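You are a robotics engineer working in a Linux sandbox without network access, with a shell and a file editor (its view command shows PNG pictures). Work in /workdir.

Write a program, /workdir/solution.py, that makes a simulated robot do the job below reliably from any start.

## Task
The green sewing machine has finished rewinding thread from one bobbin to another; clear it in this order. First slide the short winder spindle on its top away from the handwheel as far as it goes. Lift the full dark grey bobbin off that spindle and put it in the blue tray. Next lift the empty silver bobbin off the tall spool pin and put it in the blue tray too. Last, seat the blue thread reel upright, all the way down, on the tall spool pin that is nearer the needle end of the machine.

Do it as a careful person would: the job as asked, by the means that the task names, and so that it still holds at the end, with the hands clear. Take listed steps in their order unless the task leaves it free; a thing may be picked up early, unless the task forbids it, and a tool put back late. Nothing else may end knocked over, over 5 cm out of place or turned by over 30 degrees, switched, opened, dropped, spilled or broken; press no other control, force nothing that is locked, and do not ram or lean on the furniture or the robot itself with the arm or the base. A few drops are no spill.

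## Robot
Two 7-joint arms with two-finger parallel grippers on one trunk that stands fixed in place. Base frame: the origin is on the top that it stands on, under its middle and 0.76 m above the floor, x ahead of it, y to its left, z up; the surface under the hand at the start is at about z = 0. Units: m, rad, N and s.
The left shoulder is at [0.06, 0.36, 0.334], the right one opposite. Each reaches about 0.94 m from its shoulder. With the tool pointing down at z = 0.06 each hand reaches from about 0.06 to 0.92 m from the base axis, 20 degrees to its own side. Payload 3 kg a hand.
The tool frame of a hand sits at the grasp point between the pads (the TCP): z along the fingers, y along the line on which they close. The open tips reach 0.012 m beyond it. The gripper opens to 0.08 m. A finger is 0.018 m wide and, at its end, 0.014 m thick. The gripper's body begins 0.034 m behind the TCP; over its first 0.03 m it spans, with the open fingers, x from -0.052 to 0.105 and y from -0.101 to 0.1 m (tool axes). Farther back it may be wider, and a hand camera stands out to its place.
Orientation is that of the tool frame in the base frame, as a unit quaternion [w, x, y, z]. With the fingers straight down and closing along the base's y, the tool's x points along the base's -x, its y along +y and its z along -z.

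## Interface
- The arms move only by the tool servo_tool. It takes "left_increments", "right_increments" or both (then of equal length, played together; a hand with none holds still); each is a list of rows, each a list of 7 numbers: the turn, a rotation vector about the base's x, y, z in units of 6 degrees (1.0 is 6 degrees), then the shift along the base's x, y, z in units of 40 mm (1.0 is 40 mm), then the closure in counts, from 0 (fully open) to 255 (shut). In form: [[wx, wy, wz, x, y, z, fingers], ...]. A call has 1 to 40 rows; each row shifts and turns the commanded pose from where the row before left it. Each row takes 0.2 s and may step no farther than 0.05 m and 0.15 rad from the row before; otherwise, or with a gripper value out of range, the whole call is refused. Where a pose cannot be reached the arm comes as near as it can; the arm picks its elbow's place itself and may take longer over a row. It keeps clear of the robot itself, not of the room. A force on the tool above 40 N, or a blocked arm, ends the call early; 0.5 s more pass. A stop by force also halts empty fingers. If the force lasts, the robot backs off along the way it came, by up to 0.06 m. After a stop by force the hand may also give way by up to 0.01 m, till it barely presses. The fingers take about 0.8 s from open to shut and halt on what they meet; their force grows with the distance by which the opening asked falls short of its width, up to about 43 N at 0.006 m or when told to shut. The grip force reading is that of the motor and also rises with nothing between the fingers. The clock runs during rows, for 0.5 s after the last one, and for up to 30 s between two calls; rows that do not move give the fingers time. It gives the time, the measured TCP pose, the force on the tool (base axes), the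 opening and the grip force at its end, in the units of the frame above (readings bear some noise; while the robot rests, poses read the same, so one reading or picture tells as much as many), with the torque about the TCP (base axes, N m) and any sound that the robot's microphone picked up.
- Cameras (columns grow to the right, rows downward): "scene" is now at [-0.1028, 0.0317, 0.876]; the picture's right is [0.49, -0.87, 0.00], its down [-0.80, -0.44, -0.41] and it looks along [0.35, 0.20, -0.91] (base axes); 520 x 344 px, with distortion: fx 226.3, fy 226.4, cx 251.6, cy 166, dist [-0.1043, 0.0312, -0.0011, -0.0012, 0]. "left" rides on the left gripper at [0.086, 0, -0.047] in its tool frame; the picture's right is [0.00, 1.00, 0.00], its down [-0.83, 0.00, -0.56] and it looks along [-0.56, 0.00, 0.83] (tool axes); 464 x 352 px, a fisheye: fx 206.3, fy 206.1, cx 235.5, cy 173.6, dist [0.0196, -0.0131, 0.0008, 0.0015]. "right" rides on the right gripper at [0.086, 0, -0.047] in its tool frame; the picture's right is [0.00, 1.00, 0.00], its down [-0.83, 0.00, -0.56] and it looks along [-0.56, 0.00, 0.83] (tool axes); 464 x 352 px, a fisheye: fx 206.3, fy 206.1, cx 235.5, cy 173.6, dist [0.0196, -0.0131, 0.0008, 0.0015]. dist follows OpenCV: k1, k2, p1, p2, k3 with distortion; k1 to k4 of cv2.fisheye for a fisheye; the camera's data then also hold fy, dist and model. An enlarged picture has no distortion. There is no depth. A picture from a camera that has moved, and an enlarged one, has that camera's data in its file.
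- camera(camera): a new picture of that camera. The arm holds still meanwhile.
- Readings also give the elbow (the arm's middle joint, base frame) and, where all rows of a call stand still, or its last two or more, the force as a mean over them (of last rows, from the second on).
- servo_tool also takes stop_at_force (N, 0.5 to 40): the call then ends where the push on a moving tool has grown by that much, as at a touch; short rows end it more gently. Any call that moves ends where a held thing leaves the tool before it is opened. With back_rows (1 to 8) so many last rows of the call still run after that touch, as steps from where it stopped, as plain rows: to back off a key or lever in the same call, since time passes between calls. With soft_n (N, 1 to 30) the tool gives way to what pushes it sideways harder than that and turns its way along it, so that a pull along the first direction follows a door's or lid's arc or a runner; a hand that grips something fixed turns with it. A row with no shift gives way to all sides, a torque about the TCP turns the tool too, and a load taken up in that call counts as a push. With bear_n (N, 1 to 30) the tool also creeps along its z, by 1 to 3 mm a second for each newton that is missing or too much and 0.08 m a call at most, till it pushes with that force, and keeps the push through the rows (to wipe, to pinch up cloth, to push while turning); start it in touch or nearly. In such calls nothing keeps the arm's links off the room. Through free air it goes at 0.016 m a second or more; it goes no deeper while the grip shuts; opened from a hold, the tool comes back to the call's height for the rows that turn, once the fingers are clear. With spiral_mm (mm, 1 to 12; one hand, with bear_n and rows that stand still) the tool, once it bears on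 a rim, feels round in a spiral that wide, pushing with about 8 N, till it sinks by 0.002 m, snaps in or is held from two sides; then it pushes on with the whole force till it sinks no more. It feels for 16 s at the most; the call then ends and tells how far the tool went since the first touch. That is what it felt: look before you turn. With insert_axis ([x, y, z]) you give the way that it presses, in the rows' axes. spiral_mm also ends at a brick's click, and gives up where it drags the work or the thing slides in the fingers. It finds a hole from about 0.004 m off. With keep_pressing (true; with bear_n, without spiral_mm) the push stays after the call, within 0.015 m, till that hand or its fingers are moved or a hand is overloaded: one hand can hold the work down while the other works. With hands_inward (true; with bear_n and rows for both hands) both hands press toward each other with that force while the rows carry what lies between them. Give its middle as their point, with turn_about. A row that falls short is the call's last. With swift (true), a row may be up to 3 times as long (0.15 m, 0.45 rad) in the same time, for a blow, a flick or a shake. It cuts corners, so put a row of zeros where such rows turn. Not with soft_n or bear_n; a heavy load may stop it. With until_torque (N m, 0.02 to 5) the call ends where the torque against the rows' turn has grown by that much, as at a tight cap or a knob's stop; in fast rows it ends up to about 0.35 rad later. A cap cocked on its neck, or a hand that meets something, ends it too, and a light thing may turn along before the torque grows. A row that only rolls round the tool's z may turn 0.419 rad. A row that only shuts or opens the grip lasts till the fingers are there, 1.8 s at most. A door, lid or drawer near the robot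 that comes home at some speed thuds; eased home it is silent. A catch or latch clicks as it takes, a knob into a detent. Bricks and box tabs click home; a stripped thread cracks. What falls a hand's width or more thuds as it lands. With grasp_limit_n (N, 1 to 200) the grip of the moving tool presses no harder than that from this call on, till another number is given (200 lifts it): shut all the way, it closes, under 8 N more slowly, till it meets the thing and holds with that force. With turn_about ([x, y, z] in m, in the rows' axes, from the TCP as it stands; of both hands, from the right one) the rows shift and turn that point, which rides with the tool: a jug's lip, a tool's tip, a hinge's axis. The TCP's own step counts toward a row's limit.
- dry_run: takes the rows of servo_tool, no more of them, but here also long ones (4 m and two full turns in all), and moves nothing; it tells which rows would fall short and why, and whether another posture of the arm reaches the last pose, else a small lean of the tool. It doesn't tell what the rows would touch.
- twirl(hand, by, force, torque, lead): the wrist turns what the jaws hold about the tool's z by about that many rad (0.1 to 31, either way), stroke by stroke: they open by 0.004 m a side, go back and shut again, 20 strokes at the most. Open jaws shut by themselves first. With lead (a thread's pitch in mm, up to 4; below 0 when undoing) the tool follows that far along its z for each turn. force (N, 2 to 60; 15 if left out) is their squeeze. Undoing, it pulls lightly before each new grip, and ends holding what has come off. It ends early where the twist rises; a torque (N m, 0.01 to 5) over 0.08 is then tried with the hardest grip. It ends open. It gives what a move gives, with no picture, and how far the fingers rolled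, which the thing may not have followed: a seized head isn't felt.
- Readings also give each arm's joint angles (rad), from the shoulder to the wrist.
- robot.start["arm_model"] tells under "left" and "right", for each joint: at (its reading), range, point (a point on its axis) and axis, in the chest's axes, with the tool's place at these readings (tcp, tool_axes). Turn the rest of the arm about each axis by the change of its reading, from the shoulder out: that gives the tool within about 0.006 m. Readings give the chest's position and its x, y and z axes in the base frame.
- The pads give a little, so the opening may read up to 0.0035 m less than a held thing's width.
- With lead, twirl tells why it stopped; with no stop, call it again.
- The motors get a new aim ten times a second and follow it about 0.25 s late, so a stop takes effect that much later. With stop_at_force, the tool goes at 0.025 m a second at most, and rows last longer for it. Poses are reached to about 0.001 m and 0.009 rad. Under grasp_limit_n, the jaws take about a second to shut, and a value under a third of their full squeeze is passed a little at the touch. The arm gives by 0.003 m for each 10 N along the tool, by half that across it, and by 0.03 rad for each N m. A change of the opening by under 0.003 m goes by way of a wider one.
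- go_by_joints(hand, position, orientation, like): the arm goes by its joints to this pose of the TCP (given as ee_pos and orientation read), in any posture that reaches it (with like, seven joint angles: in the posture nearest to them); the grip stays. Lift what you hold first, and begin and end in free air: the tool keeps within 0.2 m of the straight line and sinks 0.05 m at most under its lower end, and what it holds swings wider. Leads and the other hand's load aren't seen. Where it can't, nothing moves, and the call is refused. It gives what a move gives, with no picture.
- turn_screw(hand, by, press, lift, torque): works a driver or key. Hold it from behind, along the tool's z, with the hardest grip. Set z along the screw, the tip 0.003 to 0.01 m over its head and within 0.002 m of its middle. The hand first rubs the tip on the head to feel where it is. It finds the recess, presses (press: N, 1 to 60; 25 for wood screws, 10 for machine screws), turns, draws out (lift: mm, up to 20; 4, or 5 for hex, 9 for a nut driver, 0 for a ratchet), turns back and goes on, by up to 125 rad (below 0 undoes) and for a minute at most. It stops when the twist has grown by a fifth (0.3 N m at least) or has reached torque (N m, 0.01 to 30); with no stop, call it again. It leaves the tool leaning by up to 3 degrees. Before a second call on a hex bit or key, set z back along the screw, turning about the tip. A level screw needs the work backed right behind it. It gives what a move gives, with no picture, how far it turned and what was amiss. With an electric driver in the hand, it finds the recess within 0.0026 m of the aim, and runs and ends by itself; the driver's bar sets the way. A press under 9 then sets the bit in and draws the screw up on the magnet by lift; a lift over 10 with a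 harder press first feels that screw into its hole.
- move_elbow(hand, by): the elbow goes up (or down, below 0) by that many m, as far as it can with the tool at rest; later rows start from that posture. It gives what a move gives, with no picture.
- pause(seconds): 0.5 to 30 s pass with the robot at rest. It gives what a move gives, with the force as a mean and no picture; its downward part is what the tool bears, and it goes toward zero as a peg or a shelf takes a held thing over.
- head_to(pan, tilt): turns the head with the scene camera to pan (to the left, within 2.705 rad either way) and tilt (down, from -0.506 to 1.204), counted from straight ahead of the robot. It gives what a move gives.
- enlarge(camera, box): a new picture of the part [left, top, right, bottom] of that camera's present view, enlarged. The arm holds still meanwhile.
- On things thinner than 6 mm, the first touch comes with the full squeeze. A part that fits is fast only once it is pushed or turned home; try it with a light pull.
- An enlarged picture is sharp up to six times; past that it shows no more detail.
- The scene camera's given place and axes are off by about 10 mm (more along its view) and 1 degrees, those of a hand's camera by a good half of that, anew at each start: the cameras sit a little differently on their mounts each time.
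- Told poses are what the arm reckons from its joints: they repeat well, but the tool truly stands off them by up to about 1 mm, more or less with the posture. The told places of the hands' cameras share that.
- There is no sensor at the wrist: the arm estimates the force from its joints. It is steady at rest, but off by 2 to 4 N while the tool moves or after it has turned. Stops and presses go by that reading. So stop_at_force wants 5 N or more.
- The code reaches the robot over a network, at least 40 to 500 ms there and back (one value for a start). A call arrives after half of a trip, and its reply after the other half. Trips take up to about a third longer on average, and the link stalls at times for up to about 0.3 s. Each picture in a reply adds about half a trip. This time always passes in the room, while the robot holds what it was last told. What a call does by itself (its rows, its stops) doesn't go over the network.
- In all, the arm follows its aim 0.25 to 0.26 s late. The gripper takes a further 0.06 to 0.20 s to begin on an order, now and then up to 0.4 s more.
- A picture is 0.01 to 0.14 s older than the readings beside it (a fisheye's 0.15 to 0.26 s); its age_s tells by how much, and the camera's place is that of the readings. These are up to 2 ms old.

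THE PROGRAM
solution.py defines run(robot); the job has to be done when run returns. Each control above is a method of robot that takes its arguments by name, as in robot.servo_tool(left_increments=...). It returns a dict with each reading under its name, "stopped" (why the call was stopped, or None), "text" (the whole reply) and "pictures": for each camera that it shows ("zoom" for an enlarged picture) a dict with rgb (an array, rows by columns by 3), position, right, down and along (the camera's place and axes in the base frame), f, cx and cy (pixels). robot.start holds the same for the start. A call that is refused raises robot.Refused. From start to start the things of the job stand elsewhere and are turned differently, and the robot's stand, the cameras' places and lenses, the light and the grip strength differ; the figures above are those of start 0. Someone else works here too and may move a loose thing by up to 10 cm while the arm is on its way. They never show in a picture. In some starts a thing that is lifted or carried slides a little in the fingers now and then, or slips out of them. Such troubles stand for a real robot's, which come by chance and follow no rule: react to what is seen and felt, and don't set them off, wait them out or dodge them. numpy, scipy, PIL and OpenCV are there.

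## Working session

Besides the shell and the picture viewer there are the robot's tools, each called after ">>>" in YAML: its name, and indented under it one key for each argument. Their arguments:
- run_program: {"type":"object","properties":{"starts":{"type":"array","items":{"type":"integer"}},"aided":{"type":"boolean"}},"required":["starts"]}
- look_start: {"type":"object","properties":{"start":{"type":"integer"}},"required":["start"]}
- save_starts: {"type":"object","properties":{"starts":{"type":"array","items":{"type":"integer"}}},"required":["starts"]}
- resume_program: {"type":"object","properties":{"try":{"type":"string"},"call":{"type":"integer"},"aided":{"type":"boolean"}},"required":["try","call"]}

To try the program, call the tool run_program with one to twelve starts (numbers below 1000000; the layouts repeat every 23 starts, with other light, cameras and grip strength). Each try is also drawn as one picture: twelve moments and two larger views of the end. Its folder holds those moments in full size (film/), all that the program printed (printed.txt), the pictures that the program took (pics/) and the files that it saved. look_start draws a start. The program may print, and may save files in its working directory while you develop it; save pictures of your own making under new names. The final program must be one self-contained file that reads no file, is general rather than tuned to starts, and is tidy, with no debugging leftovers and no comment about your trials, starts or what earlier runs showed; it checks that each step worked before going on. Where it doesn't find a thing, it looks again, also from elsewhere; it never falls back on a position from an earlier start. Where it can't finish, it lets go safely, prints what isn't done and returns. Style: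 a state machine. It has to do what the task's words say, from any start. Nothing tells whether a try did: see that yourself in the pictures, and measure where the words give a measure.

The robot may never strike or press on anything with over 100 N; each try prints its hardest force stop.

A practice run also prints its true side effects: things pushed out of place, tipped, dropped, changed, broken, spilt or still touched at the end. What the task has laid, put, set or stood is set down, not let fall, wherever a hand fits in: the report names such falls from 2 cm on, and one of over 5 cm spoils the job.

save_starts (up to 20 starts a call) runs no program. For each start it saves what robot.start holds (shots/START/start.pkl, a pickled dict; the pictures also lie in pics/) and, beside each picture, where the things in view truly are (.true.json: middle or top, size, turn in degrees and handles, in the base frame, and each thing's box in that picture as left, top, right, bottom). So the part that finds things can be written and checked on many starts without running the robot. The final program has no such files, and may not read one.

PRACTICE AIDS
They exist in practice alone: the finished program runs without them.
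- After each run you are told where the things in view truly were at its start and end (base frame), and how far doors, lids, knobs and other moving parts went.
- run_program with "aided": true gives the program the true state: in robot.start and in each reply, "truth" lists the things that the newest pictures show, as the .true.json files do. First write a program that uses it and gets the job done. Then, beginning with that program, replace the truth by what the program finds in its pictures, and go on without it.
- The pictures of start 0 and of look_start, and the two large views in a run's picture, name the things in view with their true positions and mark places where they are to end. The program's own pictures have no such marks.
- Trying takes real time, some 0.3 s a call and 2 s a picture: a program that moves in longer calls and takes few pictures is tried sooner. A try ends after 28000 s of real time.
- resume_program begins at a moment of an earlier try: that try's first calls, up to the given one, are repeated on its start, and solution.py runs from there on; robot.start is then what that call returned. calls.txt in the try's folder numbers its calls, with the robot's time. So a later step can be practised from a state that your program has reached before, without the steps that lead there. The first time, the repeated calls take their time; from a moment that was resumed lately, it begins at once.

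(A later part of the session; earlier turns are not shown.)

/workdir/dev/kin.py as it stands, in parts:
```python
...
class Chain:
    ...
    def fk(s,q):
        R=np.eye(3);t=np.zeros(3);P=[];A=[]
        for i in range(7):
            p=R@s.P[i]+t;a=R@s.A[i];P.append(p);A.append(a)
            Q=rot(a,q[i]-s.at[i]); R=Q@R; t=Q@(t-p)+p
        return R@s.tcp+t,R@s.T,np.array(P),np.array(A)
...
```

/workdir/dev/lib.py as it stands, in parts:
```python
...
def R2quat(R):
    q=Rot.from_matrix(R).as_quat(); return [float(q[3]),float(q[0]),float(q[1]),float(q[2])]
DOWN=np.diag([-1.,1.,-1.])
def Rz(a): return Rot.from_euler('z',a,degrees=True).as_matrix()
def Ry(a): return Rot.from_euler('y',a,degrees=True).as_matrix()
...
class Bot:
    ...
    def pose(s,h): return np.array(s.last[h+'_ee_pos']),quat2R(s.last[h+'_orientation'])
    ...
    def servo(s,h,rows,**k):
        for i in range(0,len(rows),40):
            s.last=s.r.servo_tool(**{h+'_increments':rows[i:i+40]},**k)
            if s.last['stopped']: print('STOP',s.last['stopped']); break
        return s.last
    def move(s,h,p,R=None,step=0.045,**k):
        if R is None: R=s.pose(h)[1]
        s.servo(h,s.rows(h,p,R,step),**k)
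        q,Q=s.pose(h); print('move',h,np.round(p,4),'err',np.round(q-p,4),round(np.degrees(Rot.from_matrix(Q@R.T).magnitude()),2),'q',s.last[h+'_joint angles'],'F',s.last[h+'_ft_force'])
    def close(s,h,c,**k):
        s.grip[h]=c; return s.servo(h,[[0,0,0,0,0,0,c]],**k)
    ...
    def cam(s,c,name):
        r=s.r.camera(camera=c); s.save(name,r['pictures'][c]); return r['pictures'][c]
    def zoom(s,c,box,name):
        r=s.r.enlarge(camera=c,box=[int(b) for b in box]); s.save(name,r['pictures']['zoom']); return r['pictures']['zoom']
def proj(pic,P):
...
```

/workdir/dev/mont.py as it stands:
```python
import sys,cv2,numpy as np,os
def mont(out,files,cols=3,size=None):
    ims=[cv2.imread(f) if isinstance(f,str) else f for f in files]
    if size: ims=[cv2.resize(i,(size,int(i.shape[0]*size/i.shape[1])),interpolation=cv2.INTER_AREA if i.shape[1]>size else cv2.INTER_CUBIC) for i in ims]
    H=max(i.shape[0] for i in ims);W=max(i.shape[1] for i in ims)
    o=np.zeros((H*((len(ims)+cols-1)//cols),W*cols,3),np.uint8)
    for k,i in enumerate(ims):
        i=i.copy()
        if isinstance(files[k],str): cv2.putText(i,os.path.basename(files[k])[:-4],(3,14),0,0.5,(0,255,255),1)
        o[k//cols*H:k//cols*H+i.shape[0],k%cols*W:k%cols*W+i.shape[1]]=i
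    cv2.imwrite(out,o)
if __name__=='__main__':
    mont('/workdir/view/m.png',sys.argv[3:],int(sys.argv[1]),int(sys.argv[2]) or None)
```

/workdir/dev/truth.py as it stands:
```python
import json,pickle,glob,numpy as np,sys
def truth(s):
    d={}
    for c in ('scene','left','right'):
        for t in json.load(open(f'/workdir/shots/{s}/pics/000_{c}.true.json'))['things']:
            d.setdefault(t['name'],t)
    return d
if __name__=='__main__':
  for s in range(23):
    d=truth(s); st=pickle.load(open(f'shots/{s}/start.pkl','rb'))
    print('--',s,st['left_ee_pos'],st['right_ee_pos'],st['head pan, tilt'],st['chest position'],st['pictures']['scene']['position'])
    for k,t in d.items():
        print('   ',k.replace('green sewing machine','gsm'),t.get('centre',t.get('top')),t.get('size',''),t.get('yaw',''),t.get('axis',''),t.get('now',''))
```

View /workdir/view/m.png

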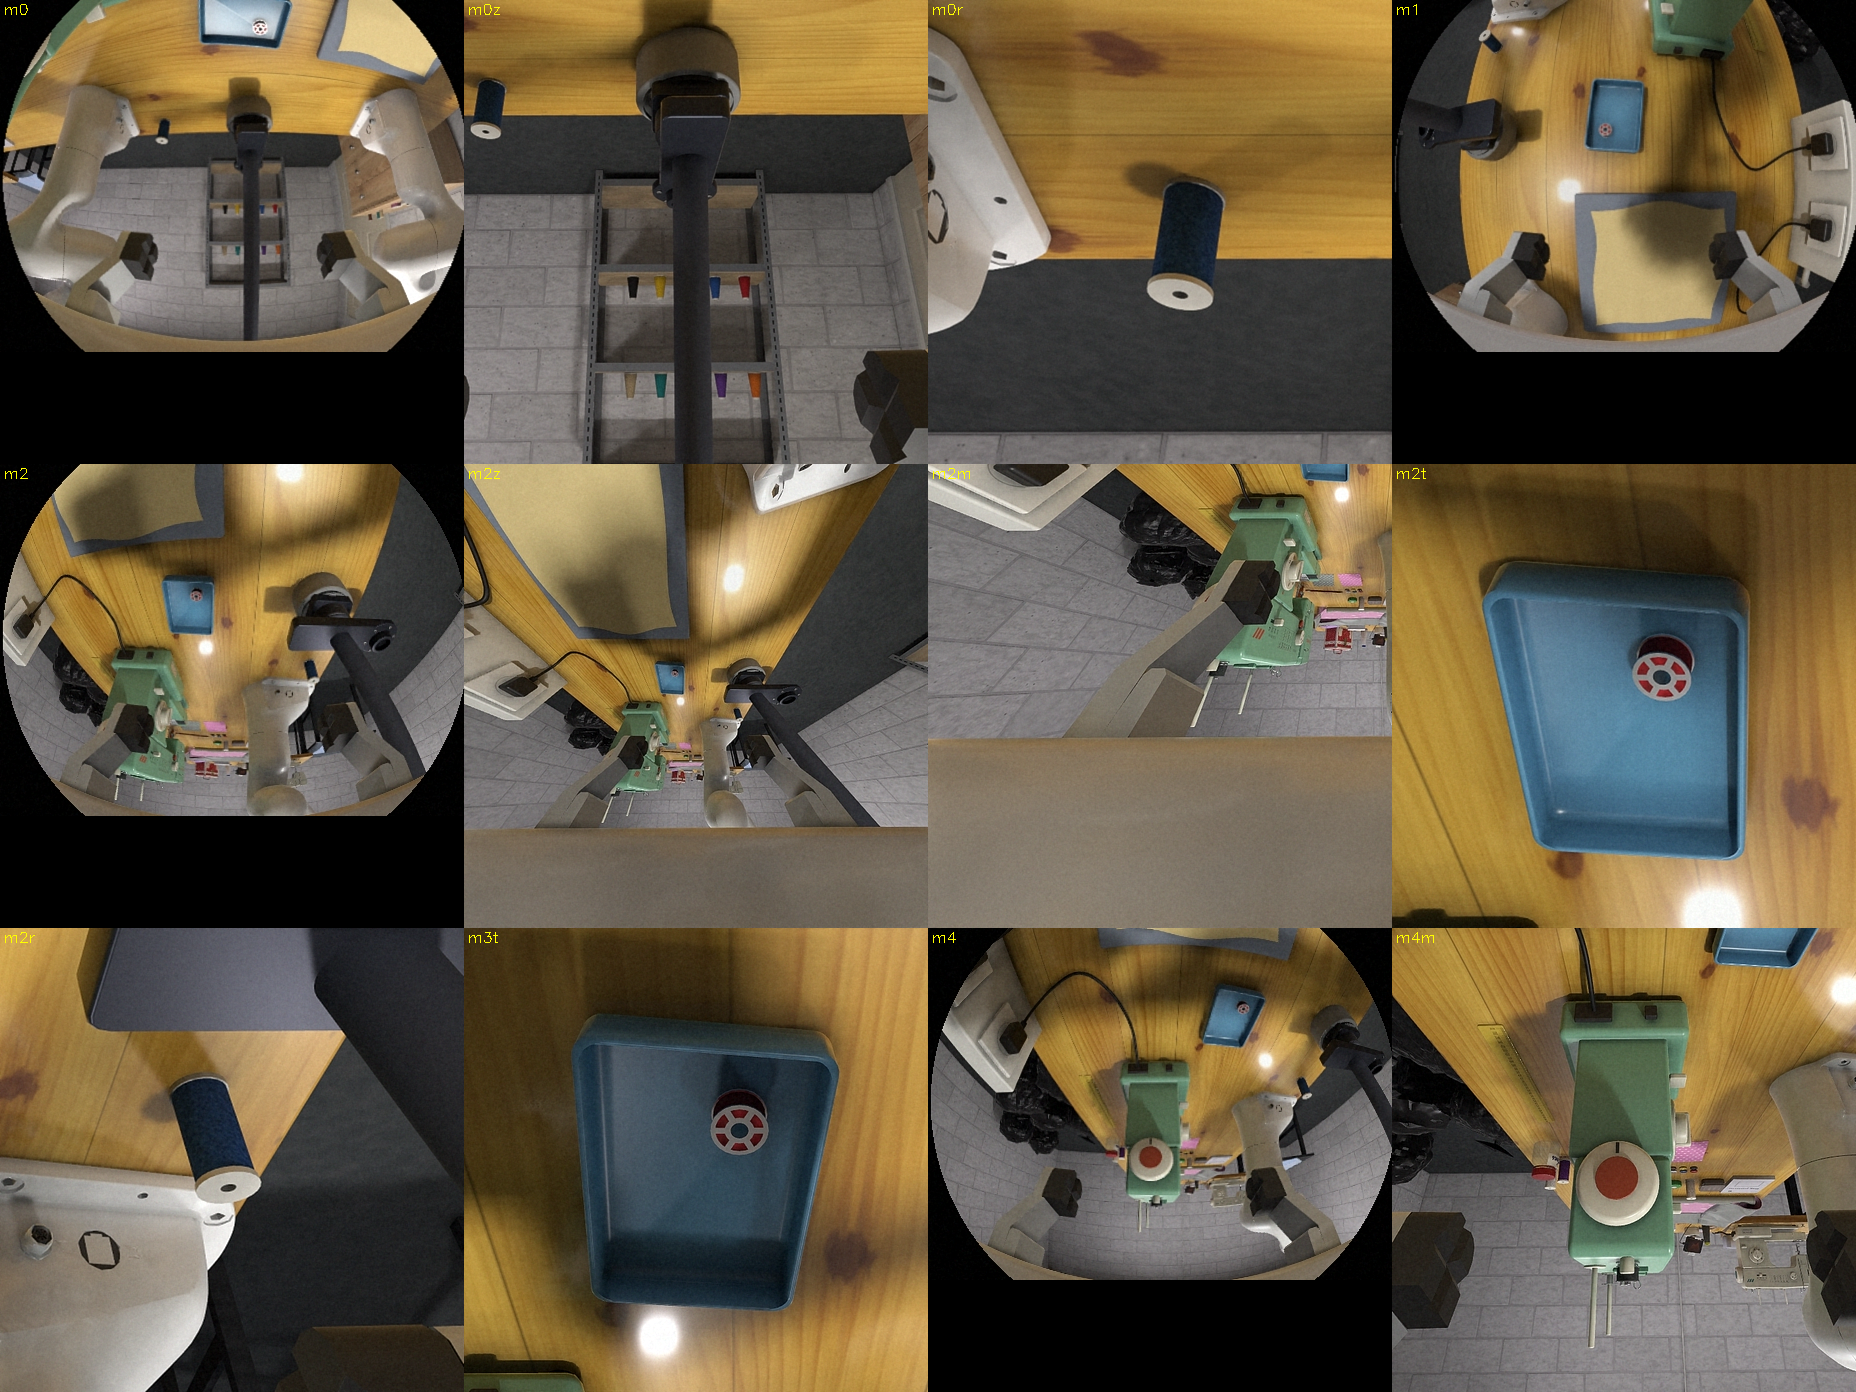

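```bash
cd /workdir/dev; cat > meas.py <<'E'
from lib import *
np.set_printoptions(precision=4,suppress=True,linewidth=160)
def load(f): return pickle.load(open(f'/workdir/runs/{f}.pkl','rb'))[0]
def ray(pic,uv):
    uv=np.atleast_2d(np.array(uv,float)); K=np.array([[pic['f'],0,pic['cx']],[0,pic.get('fy',pic['f']),pic['cy']],[0,0,1]]); m=pic.get('model')
    if m=='fisheye': xy=cv2.fisheye.undistortPoints(uv[None],K,np.array(pic['dist']))[0]
    else: xy=cv2.undistortPoints(uv[None],K,np.array(pic['dist']) if m else None).reshape(-1,2)
    d=np.c_[xy,np.ones(len(xy))]@np.array([pic['right'],pic['down'],pic['along']]); return d/np.linalg.norm(d,axis=1)[:,None]
def tri(obs):
    A=0;b=0
    for f,uv in obs:
        p=load(f);d=ray(p,uv)[0];M=np.eye(3)-np.outer(d,d);A=A+M;b=b+M@p['position']
    return np.linalg.solve(A,b)
def plane(f,uv,ax,val):
    p=load(f);d=ray(p,uv)[0];return p['position']+d*(val-p['position'][ax])/d[ax]
if __name__=='__main__':
    r='005_start0/'
    print('plate',tri([(r+'m0z',(230,118)),(r+'m2',(289,170)),(r+'m1',(101,115))]))
    for uv in ((345,178),(380,232),(412,285)): print('pole',plane(r+'m2',uv,1,0))
    for uv in ((75,121),(10,108)): print('pole',plane(r+'m1',uv,1,0))
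    print('plate back',plane(r+'m2',(395,170),1,0.0))
    print('foot',plane(r+'m0z',(224,28),2,0),plane(r+'m0z',(173,85),0,0),plane(r+'m0z',(277,85),0,0))
    m=r+'m4m'
    for n,uv,y in (('bedfront',(295,78),.14),('bedfront top',(295,112),.14),('bedback',(170,108),.14),('pillarfront',(275,115),.15),('dial',(299,195),.22),('lever',(294,152),.165),('topfront',(276,328),.15),('topback',(177,328),.15),('wheel',(225,257),.13),('wheelL',(184,257),.135),('wheelR',(266,257),.135)): print(n,plane(m,uv,1,y))
    for uv in ((1572-1392,1022-928),(1590-1392,1010-928)): print(plane(m,uv,1,.13))
    for uv in ((73+1100-1000+0,0),): pass
E
python3 meas.py; cd ../runs; python3 ../dev/mont.py 2 928 003_start0/r_wind.png 003_start0/l_wind.png 004_start0/v3B.png 004_start0/f2z.png
```

```text
plate [0.069  0.0027 0.0989]
pole [-0.0165  0.      0.1099]
pole [-0.0403  0.      0.2054]
pole [-0.0679 -0.      0.2878]
pole [0.0307 0.     0.1202]
pole [-0.0037  0.      0.214 ]
plate back [-0.1371  0.      0.0916]
foot [0.0581 0.0017 0.    ] [0.     0.0487 0.0185] [-0.     -0.0545  0.0182]
bedfront [0.2955 0.14   0.0141]
bedfront top [0.2988 0.14   0.0632]
bedback [0.4379 0.14   0.057 ]
pillarfront [0.3202 0.15   0.06  ]
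dial [0.2899 0.22   0.128 ]
lever [0.2997 0.165  0.0999]
topfront [0.3278 0.15   0.2781]
topback [0.4108 0.15   0.278 ]
wheel [0.371  0.13   0.2243]
wheelL [0.4074 0.135  0.2229]
wheelR [0.3353 0.135  0.2231]
[0.4262 0.13   0.0452]
[0.4073 0.13   0.0281]
```

View /workdir/view/m.png

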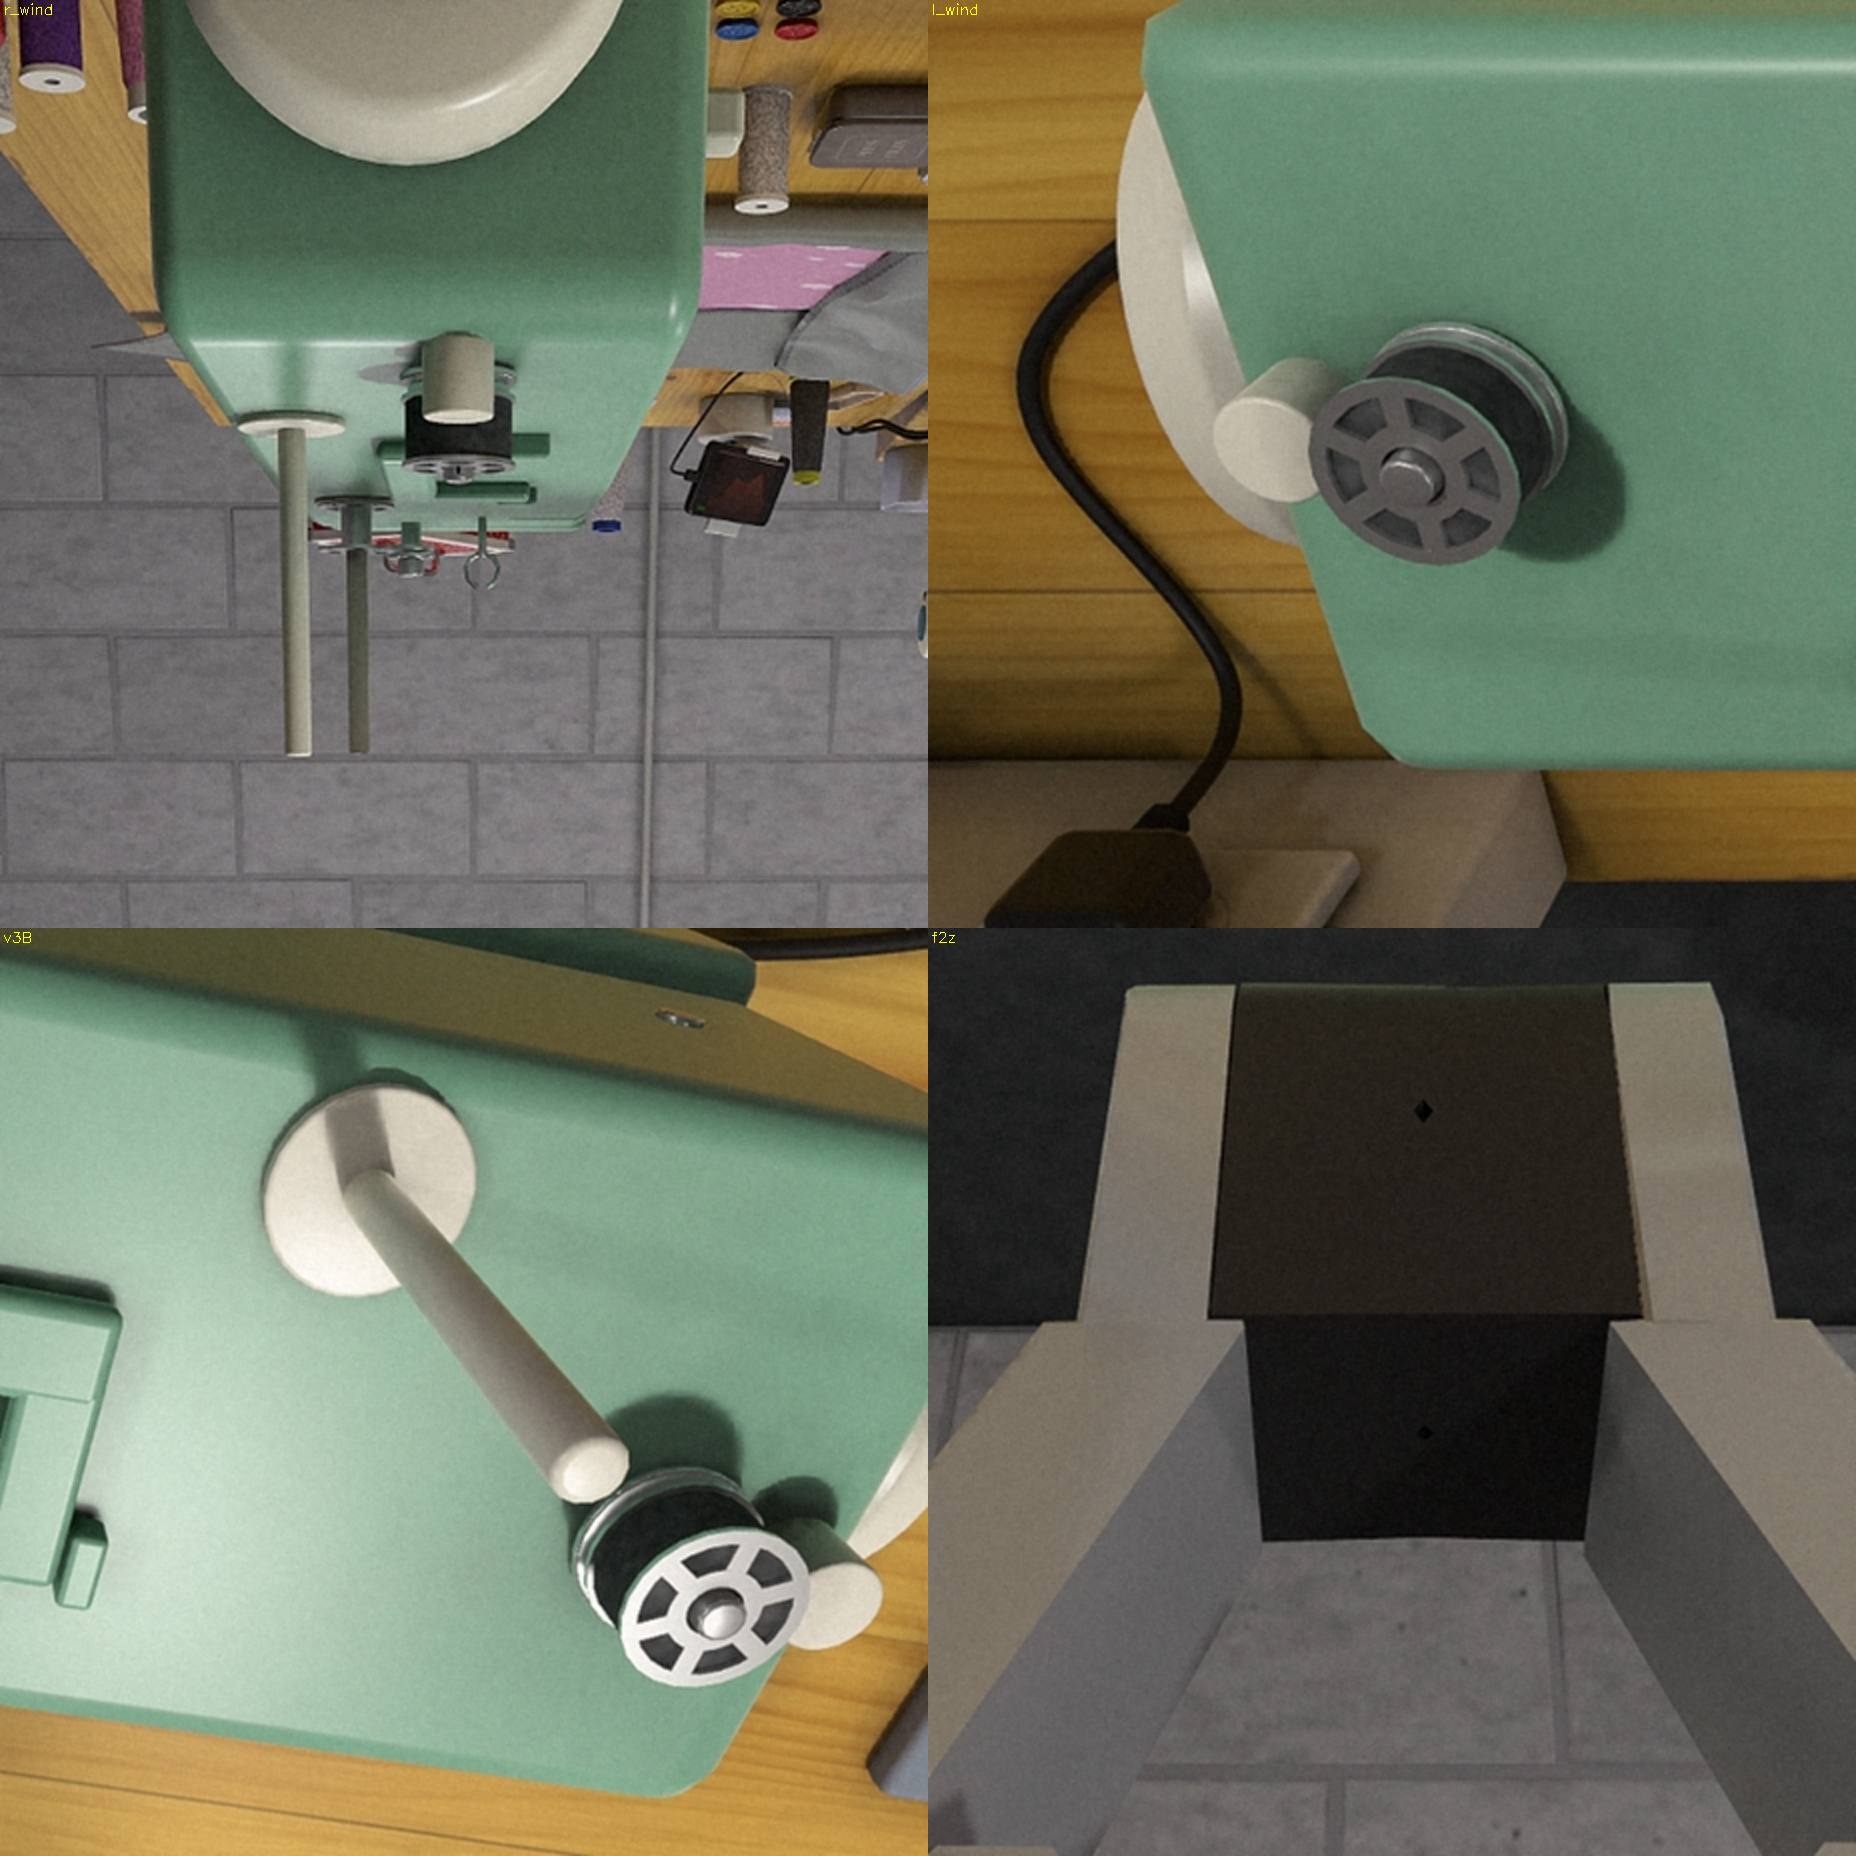

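```bash
cd /workdir/dev; cat > emu.py <<'E'
from kin import *
import re,sys
np.set_printoptions(precision=3,suppress=True,linewidth=160)
def step(c,q,p,R,W,bias=None):
    for it in range(20):
        x,Q,P,A=c.fk(q); e=np.r_[p-x,Rot.from_matrix(R@Q.T).as_rotvec()]
        if np.abs(e).max()<1e-5: break
        J=np.r_[np.cross(A,x-P).T,A.T]*W; q=q+W*(J.T@np.linalg.solve(J@J.T+1e-5*np.eye(6),e))
    return q
def path(c,q,p,R,W):
    x,Q,_,_=c.fk(q); w=Rot.from_matrix(R@Q.T).as_rotvec()
    for t in np.linspace(0,1,21)[1:]: q=step(c,q,x+(p-x)*t,Rot.from_rotvec(w*t).as_matrix()@Q,W)
    return q
st=pickle.load(open('/workdir/shots/0/start.pkl','rb'))
for run in ('004_start0','005_start0'):
    q={h:np.array(st[h+'_joint angles']) for h in ('left','right')}
    for l in open(f'/workdir/runs/{run}/printed.txt'):
        m=re.match(r'move (\w+) .* q (\[.*?\])',l)
        if not m: continue
        h=m[1];n=np.array(eval(m[2]));c=Chain(st,h);p,R,P,_=c.fk(n)
        e=path(c,q[h],p,R,np.ones(7));print(h,n,e-n,np.linalg.norm(c.fk(e)[2][3]-P[3]).round(3));q[h]=n
E
python3 emu.py
```

```text
right [ 0.593 -0.754 -0.159  2.307 -0.105  1.58   0.478] [ 0.012 -0.001 -0.008 -0.    -0.005  0.001  0.006] 0.003
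left [ 0.101 -0.801  0.14   2.541  0.099  1.401  0.183] [ 0.004  0.    -0.003  0.    -0.002 -0.     0.002] 0.001
left [-0.272 -0.735  0.415  2.452  0.272  1.384  1.388] [-0.007 -0.002  0.005 -0.     0.004  0.001 -0.004] 0.002
left [ 0.07  -0.672  0.147  2.463  0.098  1.346  0.161] [-0.007 -0.001  0.005 -0.     0.003  0.    -0.003] 0.001
left [ 0.393 -0.667 -0.105  2.461 -0.072  1.344 -1.072] [-0.  0.  0.  0.  0. -0. -0.] 0.0
left [ 0.766 -0.859 -0.365  2.587 -0.279  1.384 -2.391] [ 0.003 -0.001 -0.002 -0.    -0.002  0.001  0.002] 0.001
left [ 0.442 -0.595 -0.147  2.258 -0.082  1.477 -1.241] [ 0.004 -0.    -0.003 -0.    -0.002  0.     0.002] 0.001
left [ 0.089 -0.593  0.115  2.255  0.063  1.478  0.178] [ 0.003  0.    -0.002  0.    -0.001 -0.     0.001] 0.001
left [ 0.127 -0.712  0.119  2.58   0.133  1.52   0.183] [-0.001 -0.     0.    -0.     0.     0.    -0.   ] 0.0
left [ 0.113 -0.798  0.136  2.538  0.093  1.403  0.194] [ 0.001  0.    -0.     0.    -0.    -0.     0.   ] 0.0
left [ 0.194 -0.569  0.408  2.272  0.218  1.405  0.508] [-0.006 -0.001  0.004 -0.     0.003  0.001 -0.002] 0.001
left [ 0.218 -0.122  0.536  2.11   0.298  1.408  0.656] [-0.002 -0.     0.002 -0.     0.     0.    -0.   ] 0.0
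left [ 0.384 -0.276  0.461  2.293  0.136  1.103 -0.808] [-0.011 -0.001  0.01  -0.     0.003  0.    -0.003] 0.001
left [ 0.642 -0.25   0.372  2.279  0.106  1.096 -2.187] [-0.01  -0.001  0.01  -0.     0.003  0.    -0.002] 0.001
left [ 0.618 -0.042  0.26   2.054  0.403  1.487 -2.372] [-0.002 -0.     0.002 -0.     0.     0.    -0.   ] 0.0
right [ 0.527 -0.857 -0.302  2.334 -0.223  1.639  0.311] [ 0.002 -0.    -0.001 -0.    -0.001  0.     0.001] 0.001
left [ 0.593 -0.4    0.169  2.051  0.063  1.491 -0.831] [ 0.006  0.    -0.005  0.    -0.002 -0.     0.002] 0.001
left [ 0.88  -0.157 -0.098  2.327  0.41   1.445 -2.51 ] [ 0.008 -0.    -0.007  0.    -0.001 -0.     0.001] 0.0
left [ 0.709 -0.311  0.332  2.211  0.106  1.227 -0.574] [ 0.011  0.001 -0.01   0.    -0.003 -0.     0.003] 0.001
left [ 0.841  0.396  0.485  1.766 -0.311  1.641 -0.147] [ 0.011 -0.002 -0.013  0.     0.004 -0.001 -0.003] 0.001
left [ 0.684 -0.543  0.175  2.292  0.103  1.386 -0.752] [-0.034 -0.003  0.027 -0.     0.014  0.002 -0.014] 0.006
left [ 0.094 -0.756 -0.054  2.182 -0.037  1.716  0.047] [ 0.005 -0.    -0.003 -0.    -0.002  0.     0.002] 0.001
right [ 1.25  -1.014 -0.026  2.833 -0.028  1.318 -0.333] [ 0.002 -0.    -0.002 -0.    -0.002  0.     0.002] 0.001
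right [ 0.178 -1.723  0.916  3.03   1.154  1.726 -1.265] [ 1.057  0.564 -1.019  0.117 -1.165 -0.785  0.879] 0.408
right [-0.164 -1.302  1.421  2.768  1.405  1.361 -1.372] [-0.028 -0.179  0.012 -0.005  0.076  0.165 -0.018] 0.058
right [-0.541 -1.091  0.981  2.69   1.283  1.457 -1.799] [-0.001 -0.001  0.    -0.     0.001  0.001 -0.   ] 0.0
```

```bash
cd /workdir/dev; cat > p1.py <<'E'
import numpy as np, pickle, sys, time
from scipy.spatial.transform import Rotation as Rot
from truth import truth
from lib import Rz,Ry,DOWN
np.set_printoptions(precision=3,suppress=True,linewidth=160)
LINKS=np.array([(1,0,-.075,0,.058),(1,0,-.03,0,.058),(1,0,-.03,-.07,.06),(1,0,0,-.12,.06),(1,0,0,-.17,.06),
(2,0,.03,0,.058),(2,0,.075,0,.058),(2,0,.04,.07,.06),(2,0,0,.12,.06),(2,0,0,.17,.06),
(3,0,0,.216,.06),(3,.02,.01,.256,.06),(3,.0825,.06,.316,.055),(3,.0825,.02,.316,.055),
(4,.0825,-.02,.316,.055),(4,.0825,-.06,.316,.055),(4,.01,-.01,.376,.058),(4,0,0,.411,.058),
(5,0,0,.48,.058),(5,0,.04,.52,.045),(5,0,.075,.56,.035),(5,0,.085,.6,.035),(5,0,.09,.645,.04),(5,0,.08,.7,.052),(5,0,.04,.7,.052),
(6,0,-.005,.7,.052),(6,-.045,0,.69,.052),(6,-.088,0,.665,.048),(6,-.088,0,.715,.048),(7,-.088,0,.77,.048)])
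HAND=np.array([(0,y,z,r) for y in np.linspace(-.085,.085,7) for z,r in ((-.054,.019),(-.08,.023))]+[(0,0,-.105,.036),(0,.062,-.125,.028),(0,-.062,-.125,.028),(.094,0,-.062,.022),(.06,0,-.08,.013)]+[(-.04,y,z,.017) for y in (-.033,0,.033) for z in (-.066,-.086)])
def rots(a,t):
    K=np.zeros((3,3));K[2,1],K[0,2],K[1,0]=a;K=K-K.T
    return np.eye(3)+np.sin(t)[:,None,None]*K+(1-np.cos(t))[:,None,None]*(K@K)
class Arm:
    def __init__(s,start,h):
        m=start['arm_model'][h]; c=np.array(start['chest position'])
        s.rng=np.array(m['range']); s.P=np.array(m['point'])+c; s.A=np.array(m['axis']); s.A/=np.linalg.norm(s.A,axis=1)[:,None]
        s.tcp=m['tcp']+c; s.T=Rot.from_matrix(np.array(m['tool_axes']).T).as_matrix(); s.at=np.array(m['at'])
        R,t=s.frames(np.zeros((1,7))); L=LINKS[:,0].astype(int)-1; s.L=L
        X=LINKS[:,1:4]*[1,-1 if h=='left' else 1,1]+s.P[0]
        s.S=np.einsum('kji,kj->ki',R[0,L],X-t[0,L]); s.r=np.r_[LINKS[:,4],HAND[:,3]]
    def frames(s,q):
        R=np.broadcast_to(np.eye(3),(len(q),3,3));t=np.zeros((len(q),3));Rs=[];ts=[]
        for i in range(7):
            Q=rots(s.A[i],q[:,i]-s.at[i]); t=t+np.einsum('nij,nj->ni',R,s.P[i]-Q@s.P[i]); R=R@Q; Rs.append(R);ts.append(t)
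        return np.stack(Rs,1),np.stack(ts,1)
    def fk(s,q):
        R,t=s.frames(q); return R[:,6]@s.tcp+t[:,6],R[:,6]@s.T,R,t
    def ik(s,q,p,Q,n=3):
        for it in range(n):
            x,T,R,t=s.fk(q); e=np.c_[p-x,Rot.from_matrix(Q@T.transpose(0,2,1)).as_rotvec()]
            A=np.einsum('nkij,kj->nki',R,s.A);P=np.einsum('nkij,kj->nki',R,s.P)+t
            J=np.concatenate([np.cross(A,x[:,None]-P),A],2)
            q=q+np.clip(np.einsum('nki,ni->nk',J,np.linalg.solve(J.transpose(0,2,1)@J+1e-4*np.eye(6),e[...,None])[...,0]),-.4,.4)
        return q,np.linalg.norm(e[:,:3],axis=1)
    def spheres(s,q):
        x,T,R,t=s.fk(q)
        return np.concatenate([np.einsum('nkij,kj->nki',R[:,s.L],s.S)+t[:,s.L],np.einsum('nij,kj->nki',T,HAND[:,:3])+x[:,None]],1)
def box(X,lo,hi):
    return np.linalg.norm(np.maximum(0,np.maximum(np.array(lo)-X,X-np.array(hi))),axis=-1)
def caps(X,a,b,r):
    a=np.array(a);d=np.array(b)-a;t=np.clip((X-a)@d/(d@d),0,1);return np.linalg.norm(X-a-t[...,None]*d,axis=-1)-r
def clear(arm,q,pin,otherS):
    X=arm.spheres(q);r=arm.r;mv=np.r_[arm.L>=2,np.ones(len(HAND),bool)];far=np.r_[arm.L>=4,np.ones(len(HAND),bool)]
    M=X-[pin[0],pin[1],0]
    mach=np.minimum.reduce([box(M,(-.098,-.222,0),(.05,.19,.16)),box(M,(-.085,-.226,0),(.022,.19,.3)),caps(M,(0,0,0),(0,0,.345),.003),caps(M,(0,-.125,0),(0,-.125,.345),.003)])-r
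    rob=np.minimum.reduce([box(X,(-.14,-.04,0),(.07,.04,.125)),caps(X,(0,0,0),(0,0,.04),.055),caps(X,(0,0,.11),(-.13,0,.85),.025)]+[box(X,(-.09,y-.07,0),(.125,y+.07,.14)) for y in(-.36,.36)])-r
    own=np.where(arm.L<=1)[0]; d=np.linalg.norm(X[:,far,None]-X[:,None,own],axis=-1)-r[far,None]-r[own]
    oth=np.linalg.norm(X[:,:,None]-otherS[None,None],axis=-1)-r[:,None]-r
    return np.c_[mach.min(1),rob[:,mv].min(1),d.min((1,2)),oth.min((1,2)),(X[...,2]-r)[:,mv].min(1),np.minimum(q-arm.rng[:,0],arm.rng[:,1]-q).min(1)]
def orient(yaw,lean): return Rz(yaw)@Ry(lean)@DOWN
def go(arm,q,p0,y0,l0,p1,y1,l1,n,pin,oth):
    C=None
    for t in np.linspace(0,1,n+1)[1:]:
        Q=Rot.from_euler('ZY',np.c_[y0+(y1-y0)*t,l0+(l1-l0)*t],degrees=True).as_matrix()@DOWN
        q,e=arm.ik(q,p0+(p1-p0)*t,Q); c=clear(arm,q,pin,oth); c[e>.002]=-1
        C=c if C is None else np.minimum(C,c)
    return q,C
if __name__=='__main__':
  st=pickle.load(open('/workdir/shots/0/start.pkl','rb'))
  arms={h:Arm(st,h) for h in ('left','right')}
  park={'left':np.array([[-0.5,-0.3,0,1.8,0,1.6,0]]),'right':np.array([[-0.3,-0.3,0,1.8,0,1.6,0]])}
  for s in range(23):
    d=truth(s);pin=d['empty bobbin']['centre'];reel=np.array(d['thread reel']['centre'])+[0,0,.016]
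    print('--',s,'reel',reel,'pin',pin)
    for h,o,home,y0 in (('left','right',(.3,.05,.45),-50),('right','left',(.27,-.0,.45),60)):
        arm=arms[h];oth=arms[o].spheres(park[o])[0]
        q=np.array([[.88,-.4,0,2.2,0,1.4,0]]);q,_=arm.ik(q,np.array([home]),orient(y0,0)[None],30)
        for lean in (0,15,30,45,-15,-30,-45):
            yaw=y0+np.arange(-180,181,15.);N=len(yaw);qq=np.repeat(q,N,0);o1=np.ones(N)
            z=Rot.from_euler('ZY',np.c_[yaw,lean*o1],degrees=True).as_matrix()@[0,0,1]
            up=reel+[0,0,.1]+0*z; hm=np.array(home)+0*z; mid=hm*[1,1,0]+[0,0,.42]
            qq,C0=go(arm,qq,hm,y0*o1,0*o1,mid,yaw,lean*o1,12,pin,oth)
            via=(up+np.array([[pin[0]-.2,pin[1]-.33,0]]))/2;via[:,2]=.25
            qq,C1=go(arm,qq,mid,yaw,lean*o1,via,yaw,lean*o1,6,pin,oth)
            qq,C1b=go(arm,qq,via,yaw,lean*o1,up,yaw,lean*o1,6,pin,oth)
            qq,C2=go(arm,qq,up,yaw,lean*o1,reel+0*z,yaw,lean*o1,4,pin,oth)
            C=np.minimum.reduce([C0,C1,C1b,C2]);sc=(C*[1,1,1,1,2,.2]).min(1);k=sc.argmax()
            if sc[k]>0.012: print('  ',h,lean,yaw[k],round(sc[k],3),C[k],(sc>.015).sum())
E
time python3 p1.py > p1.out; awk '/^--/{printf "\n%s\n   ",$0;next}{printf "%s%s:%s(%s,n%s) ",substr($1,1,1),$2,$4,$3,$NF}' p1.out
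```

```text
-- 0 reel [-0.037  0.205  0.044] pin [0.39, 0.352, 0.285]
   
-- 1 reel [0.312 0.087 0.044] pin [0.39, 0.352, 0.285]
   
-- 2 reel [0.243 0.238 0.044] pin [0.39, 0.302, 0.285]
   
-- 3 reel [0.017 0.162 0.044] pin [0.34, 0.402, 0.285]
   r45:0.014(0.0,n0) 
-- 4 reel [0.356 0.073 0.044] pin [0.39, 0.352, 0.285]
   l45:0.013(-50.0,n0) r-15:0.014(90.0,n0) 
-- 5 reel [0.252 0.097 0.044] pin [0.39, 0.302, 0.285]
   r-30:0.016(15.0,n1) 
-- 6 reel [0.191 0.078 0.044] pin [0.39, 0.302, 0.285]
   l15:0.032(-110.0,n3) l30:0.025(-140.0,n4) r0:0.037(-15.0,n8) r15:0.032(150.0,n4) r30:0.027(180.0,n6) r45:0.013(-90.0,n0) r-15:0.044(60.0,n3) 
-- 7 reel [0.203 0.194 0.044] pin [0.39, 0.402, 0.285]
   l45:0.026(-110.0,n1) r0:0.032(0.0,n5) r15:0.027(240.0,n1) r30:0.031(225.0,n2) r45:0.044(240.0,n3) r-15:0.027(60.0,n2) r-30:0.04(60.0,n2) 
-- 8 reel [0.086 0.093 0.044] pin [0.39, 0.302, 0.285]
   l30:0.014(-5.0,n0) r30:0.024(0.0,n2) r45:0.022(30.0,n2) r-30:0.024(225.0,n1) 
-- 9 reel [0.044 0.129 0.044] pin [0.39, 0.452, 0.285]
   r45:0.013(15.0,n0) 
-- 10 reel [0.251 0.105 0.044] pin [0.39, 0.302, 0.285]
   r-30:0.015(15.0,n0) 
-- 11 reel [0.039 0.188 0.044] pin [0.34, 0.402, 0.285]
   l45:0.014(-65.0,n0) r30:0.023(-30.0,n2) r45:0.023(-30.0,n1) r-30:0.019(150.0,n1) 
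-- 12 reel [0.112 0.205 0.044] pin [0.39, 0.352, 0.285]
   l45:0.021(-65.0,n4) r15:0.023(-30.0,n1) r30:0.027(-30.0,n5) r45:0.027(-45.0,n3) r-15:0.031(120.0,n4) 
-- 13 reel [0.108 0.072 0.044] pin [0.39, 0.352, 0.285]
   l30:0.019(-5.0,n2) l45:0.026(-20.0,n2) l-30:0.016(-185.0,n1) r30:0.023(-15.0,n2) r45:0.029(-15.0,n3) r-30:0.031(240.0,n5) 
-- 14 reel [0.207 0.231 0.044] pin [0.39, 0.302, 0.285]
   r0:0.022(0.0,n2) 
-- 15 reel [0.16  0.197 0.044] pin [0.39, 0.352, 0.285]
   l45:0.028(-95.0,n3) r15:0.037(-15.0,n6) r30:0.053(240.0,n4) r45:0.023(240.0,n2) r-15:0.034(135.0,n8) r-30:0.015(120.0,n1) 
-- 16 reel [0.038 0.176 0.044] pin [0.39, 0.402, 0.285]
   r30:0.019(-30.0,n2) r45:0.016(-15.0,n1) r-30:0.019(165.0,n2) 
-- 17 reel [0.061 0.221 0.044] pin [0.34, 0.402, 0.285]
   r45:0.012(-75.0,n0) r-30:0.013(135.0,n0) 
-- 18 reel [0.066 0.202 0.044] pin [0.39, 0.402, 0.285]
   l45:0.017(-80.0,n2) r30:0.022(-45.0,n1) r45:0.026(-60.0,n4) r-15:0.013(135.0,n0) r-30:0.022(135.0,n1) 
-- 19 reel [0.28  0.107 0.044] pin [0.34, 0.402, 0.285]
   l30:0.015(-140.0,n0) l45:0.032(-140.0,n8) l-30:0.016(-230.0,n1) r0:0.012(90.0,n0) r45:0.031(225.0,n6) r-15:0.03(90.0,n5) r-30:0.023(105.0,n4) 
-- 20 reel [0.151 0.25  0.044] pin [0.39, 0.352, 0.285]
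   
-- 21 reel [0.064 0.063 0.044] pin [0.34, 0.402, 0.285]
   l45:0.013(10.0,n0) r45:0.013(0.0,n0) 
-- 22 reel [0.137 0.172 0.044] pin [0.39, 0.352, 0.285]
   l45:0.024(-65.0,n3) r0:0.023(135.0,n11) r15:0.043(-15.0,n4) r30:0.042(225.0,n6) r45:0.023(-60.0,n3) r-15:0.041(150.0,n7) r-30:0.032(135.0,n4) 
real	2m56.859s
user	2m18.059s
sys	0m28.345s
```

```bash
cd /workdir/dev; cat > p2.py <<'E'
from p1 import *
st=pickle.load(open('/workdir/shots/0/start.pkl','rb'))
arms={h:Arm(st,h) for h in ('left','right')}
rng=np.random.default_rng(0)
for s in (0,1,2,3,4,5,9,10,14,17,20,21):
    d=truth(s);pin=d['empty bobbin']['centre'];reel=np.array(d['thread reel']['centre'])+[0,0,.016]
    print('--',s,'reel',reel,'pin',pin)
    for h,o in (('left','right'),('right','left')):
        arm=arms[h];oth=arms[o].spheres(np.array([[0,-0.5,0,1.,0,1.6,0]]))[0]
        N=5000
        lean=rng.choice([0,15,30,45,60,-15,-30,-45],N);yaw=rng.uniform(-180,180,N)
        q=np.c_[rng.uniform(0,2.5,N),rng.uniform(-.8,1,N),rng.uniform(-1.2,1.2,N),rng.uniform(1.5,2.9,N),rng.uniform(-1.5,1.5,N),rng.uniform(.2,2.2,N),rng.uniform(-3.3,1.8,N)]
        Q=Rot.from_euler('ZY',np.c_[yaw,lean],degrees=True).as_matrix()@DOWN
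        for it in range(14):
            q,e=arm.ik(q,reel,Q,1); q=np.clip(q,arm.rng[:,0]+.04,arm.rng[:,1]-.04)
        x,T,_,_=arm.fk(q);ok=(np.linalg.norm(x-reel,axis=1)<.002)&(np.abs(T-Q).max((1,2))<.01)
        q,lean,yaw=q[ok],lean[ok],yaw[ok]
        C=clear(arm,q,pin,oth);sc=(C*[1,1,1,1,2,.3]).min(1)
        out=[]
        for l in (0,15,30,45,60,-15,-30,-45):
            m=np.where(lean==l)[0]
            if len(m):
                k=m[sc[m].argmax()]
                if sc[k]>.01: out.append(f'{l}:{sc[k]*1000:.0f}({yaw[k]:.0f})')
        print('  ',h,' '.join(out))
E
time python3 p2.py
```

```text
-- 0 reel [-0.037  0.205  0.044] pin [0.39, 0.352, 0.285]
   left 0:24(98) 30:28(-136) 45:33(-140) 60:28(-149) -15:33(118) -30:18(105)
   right 0:25(96) 15:11(-41) 30:24(-52) 45:20(-52) 60:23(-36) -15:39(76) -30:37(127)
-- 1 reel [0.312 0.087 0.044] pin [0.39, 0.352, 0.285]
   left 45:11(-165) 60:24(-87) -30:17(96)
   right 45:11(-167) 60:24(-90) -30:20(80)
-- 2 reel [0.243 0.238 0.044] pin [0.39, 0.302, 0.285]
   left 60:11(-140)
   right 60:10(-139) -30:17(14)
-- 3 reel [0.017 0.162 0.044] pin [0.34, 0.402, 0.285]
   left 0:36(42) 15:28(46) 30:18(-61) 45:17(176) 60:16(177) -15:25(134) -30:14(129)
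   right 0:19(-124) 15:26(141) 30:19(-64) 45:14(7) -15:23(-34) -30:17(-4)
-- 4 reel [0.356 0.073 0.044] pin [0.39, 0.352, 0.285]
   left 45:15(-135) 60:38(-90) -15:13(88) -30:31(89)
   right 45:14(-131) 60:38(-90) -15:14(90) -30:33(92)
-- 5 reel [0.252 0.097 0.044] pin [0.39, 0.302, 0.285]
   left 45:12(-105) 60:25(176) -30:21(4)
   right 60:24(155) -30:13(20)
-- 9 reel [0.044 0.129 0.044] pin [0.39, 0.452, 0.285]
   left 0:12(-118) 15:21(38) 30:12(114) 45:15(16) 60:22(12) -15:39(-70) -30:19(-145)
   right 15:23(36) 30:38(36) 45:36(28) 60:22(33) -15:25(-138) -30:37(-146)
-- 10 reel [0.251 0.105 0.044] pin [0.39, 0.302, 0.285]
   left 45:11(-111) 60:26(178) -30:22(1)
   right 45:11(-112) 60:25(158) -30:21(3)
-- 14 reel [0.207 0.231 0.044] pin [0.39, 0.302, 0.285]
   left 45:19(-127) 60:10(-135) -30:10(53)
   right 0:27(1) 15:12(133) 30:12(-125) 45:16(-124) 60:12(-136) -15:16(13) -30:11(55)
-- 17 reel [0.061 0.221 0.044] pin [0.34, 0.402, 0.285]
   left 45:24(-78) 60:34(-48) -15:25(93) -30:12(106)
   right 30:11(-46) 45:31(-54) 60:31(-50) -15:28(95) -30:47(95)
-- 20 reel [0.151 0.25  0.044] pin [0.39, 0.352, 0.285]
   left 45:17(-105) 60:34(-92) -30:11(72)
   right 15:18(-101) 30:20(-108) 45:20(-112) 60:23(-80) -15:11(143) -30:27(101)
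-- 21 reel [0.064 0.063 0.044] pin [0.34, 0.402, 0.285]
   left 45:14(4) 60:18(10)
   right 45:15(3) 60:19(58)
real	1m25.427s
user	0m45.247s
sys	0m38.316s
```

```bash
cd /workdir/dev; cat > e4.py <<'E'
def run(robot):
    b=Bot(robot)
    def z(c,P,half,name):
        pic=b.cam(c,name+'_w')
        u,v=proj(pic,P)[0]; 
        try: return b.zoom(c,[max(0,u-half),max(0,v-half),min(463,u+half),min(351,v+half)],name)
        except robot.Refused as e: print(name,e)
    def show(t): print(t,{k:b.last[k] for k in ('t','stopped','left_ee_pos','left_ft_force','left_torque','left_gripper_width','left_grasp_force')})
    O=lambda y,l: Rz(y)@Ry(l)@DOWN
    b.move('right',[.36,-.25,.45],O(90,0))
    b.move('right',[.36,-.2,.36],O(90,50))
    b.move('left',[.36,.1,.42],O(-90,0))
    z('right',[.36,.1,.52],75,'g0')
    b.move('left',[.36,.1,.42],O(0,0))
    z('right',[.36,.1,.52],75,'g1')
    b.move('right',[.42,-.2,.36],O(90,50))
    W=np.array([.362,.179,.2945])
    q=b.last['left_joint angles']; t=b.last['t']
    b.last=robot.go_by_joints(hand='left',position=list(W+[0,0,.08]),orientation=R2quat(O(-90,0)),like=[.4,-.6,.1,2.5,.1,1.3,-1.1]); print(b.last['t']-t,b.last['text'])
    b.close('left',135)
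    b.move('left',W+[0,0,.02],O(-90,0)); z('left',W,60,'w0')
    b.move('left',W,O(-90,0),step=.01); show('down'); z('left',W,60,'w1')
    b.close('left',255,grasp_limit_n=20); show('grip'); b.last=robot.pause(seconds=.5); show('rest'); z('left',W,60,'w2')
    for i in range(8):
        b.servo('left',[[0,0,0,0,.002/.04,0,255]]+[[0,0,0,0,0,0,255]]*2); show('slide')
        if abs(b.last['left_ft_force'][1])>12: break
    z('right',W,39,'w3')
    b.servo('left',[[0,0,0,0,(.190-b.last['left_ee_pos'][1]-.0012)/.04,0,255]]+[[0,0,0,0,0,0,255]]*2); show('relax')
    for i in range(6):
        b.servo('left',[[0,0,0,0,0,.003/.04,255]]+[[0,0,0,0,0,0,255]]*2); show('lift')
    b.move('left',W+[0,.011,.07]); z('left',b.pose('left')[0],50,'w4')
    b.move('left',[.26,.05,.37],O(-95,0))
    b.move('left',[.23,.024,.04],O(-95,0)); z('left',[.23,.02,0],80,'t0')
    b.move('left',[.23,.024,.010],O(-95,0),step=.005,stop_at_force=6); show('set'); z('left',[.23,.02,0],80,'t1')
    b.close('left',160); show('open')
    b.move('left',[.23,.024,.08]); z('left',[.23,.02,0],80,'t2')
    b.move('left',[.26,.05,.42],O(-90,0))
    A=np.array([.39,.352,.2955])
    b.grip['left']=135
    b.move('left',A+[0.02,0,.1],O(0,40))
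    b.move('left',A+[0,0,.02],O(0,40)); z('left',A,60,'a0'); z('right',A+[0,0,.02],39,'a0r')
    b.move('left',A,O(0,40),step=.01); show('down'); z('left',A,60,'a1');z('right',A+[0,0,.02],39,'a1r')
    b.close('left',255,grasp_limit_n=20); show('grip'); b.last=robot.pause(seconds=.5); show('rest')
    for i in range(8):
        b.servo('left',[[0,0,0,0,0,.005/.04,255]]*2+[[0,0,0,0,0,0,255]]*2); show('lift')
    z('left',b.pose('left')[0],50,'a2');z('right',b.pose('left')[0],39,'a2r')
    b.move('right',[.36,-.35,.45],O(45,0))
    b.move('left',[.28,.05,.42],O(-95,40))
    b.move('left',[.233,.053,.05],O(-95,40)); z('left',[.23,.02,0],80,'t3')
    b.move('left',[.233,.053,.012],O(-95,40),step=.005,stop_at_force=6); show('set')
    b.close('left',160); show('open')
    b.move('left',[.233,.053,.1]); z('left',[.23,.02,0],80,'t4')
E
cat lib.py e4.py > ../solution.py
```

```text
(no output)
```

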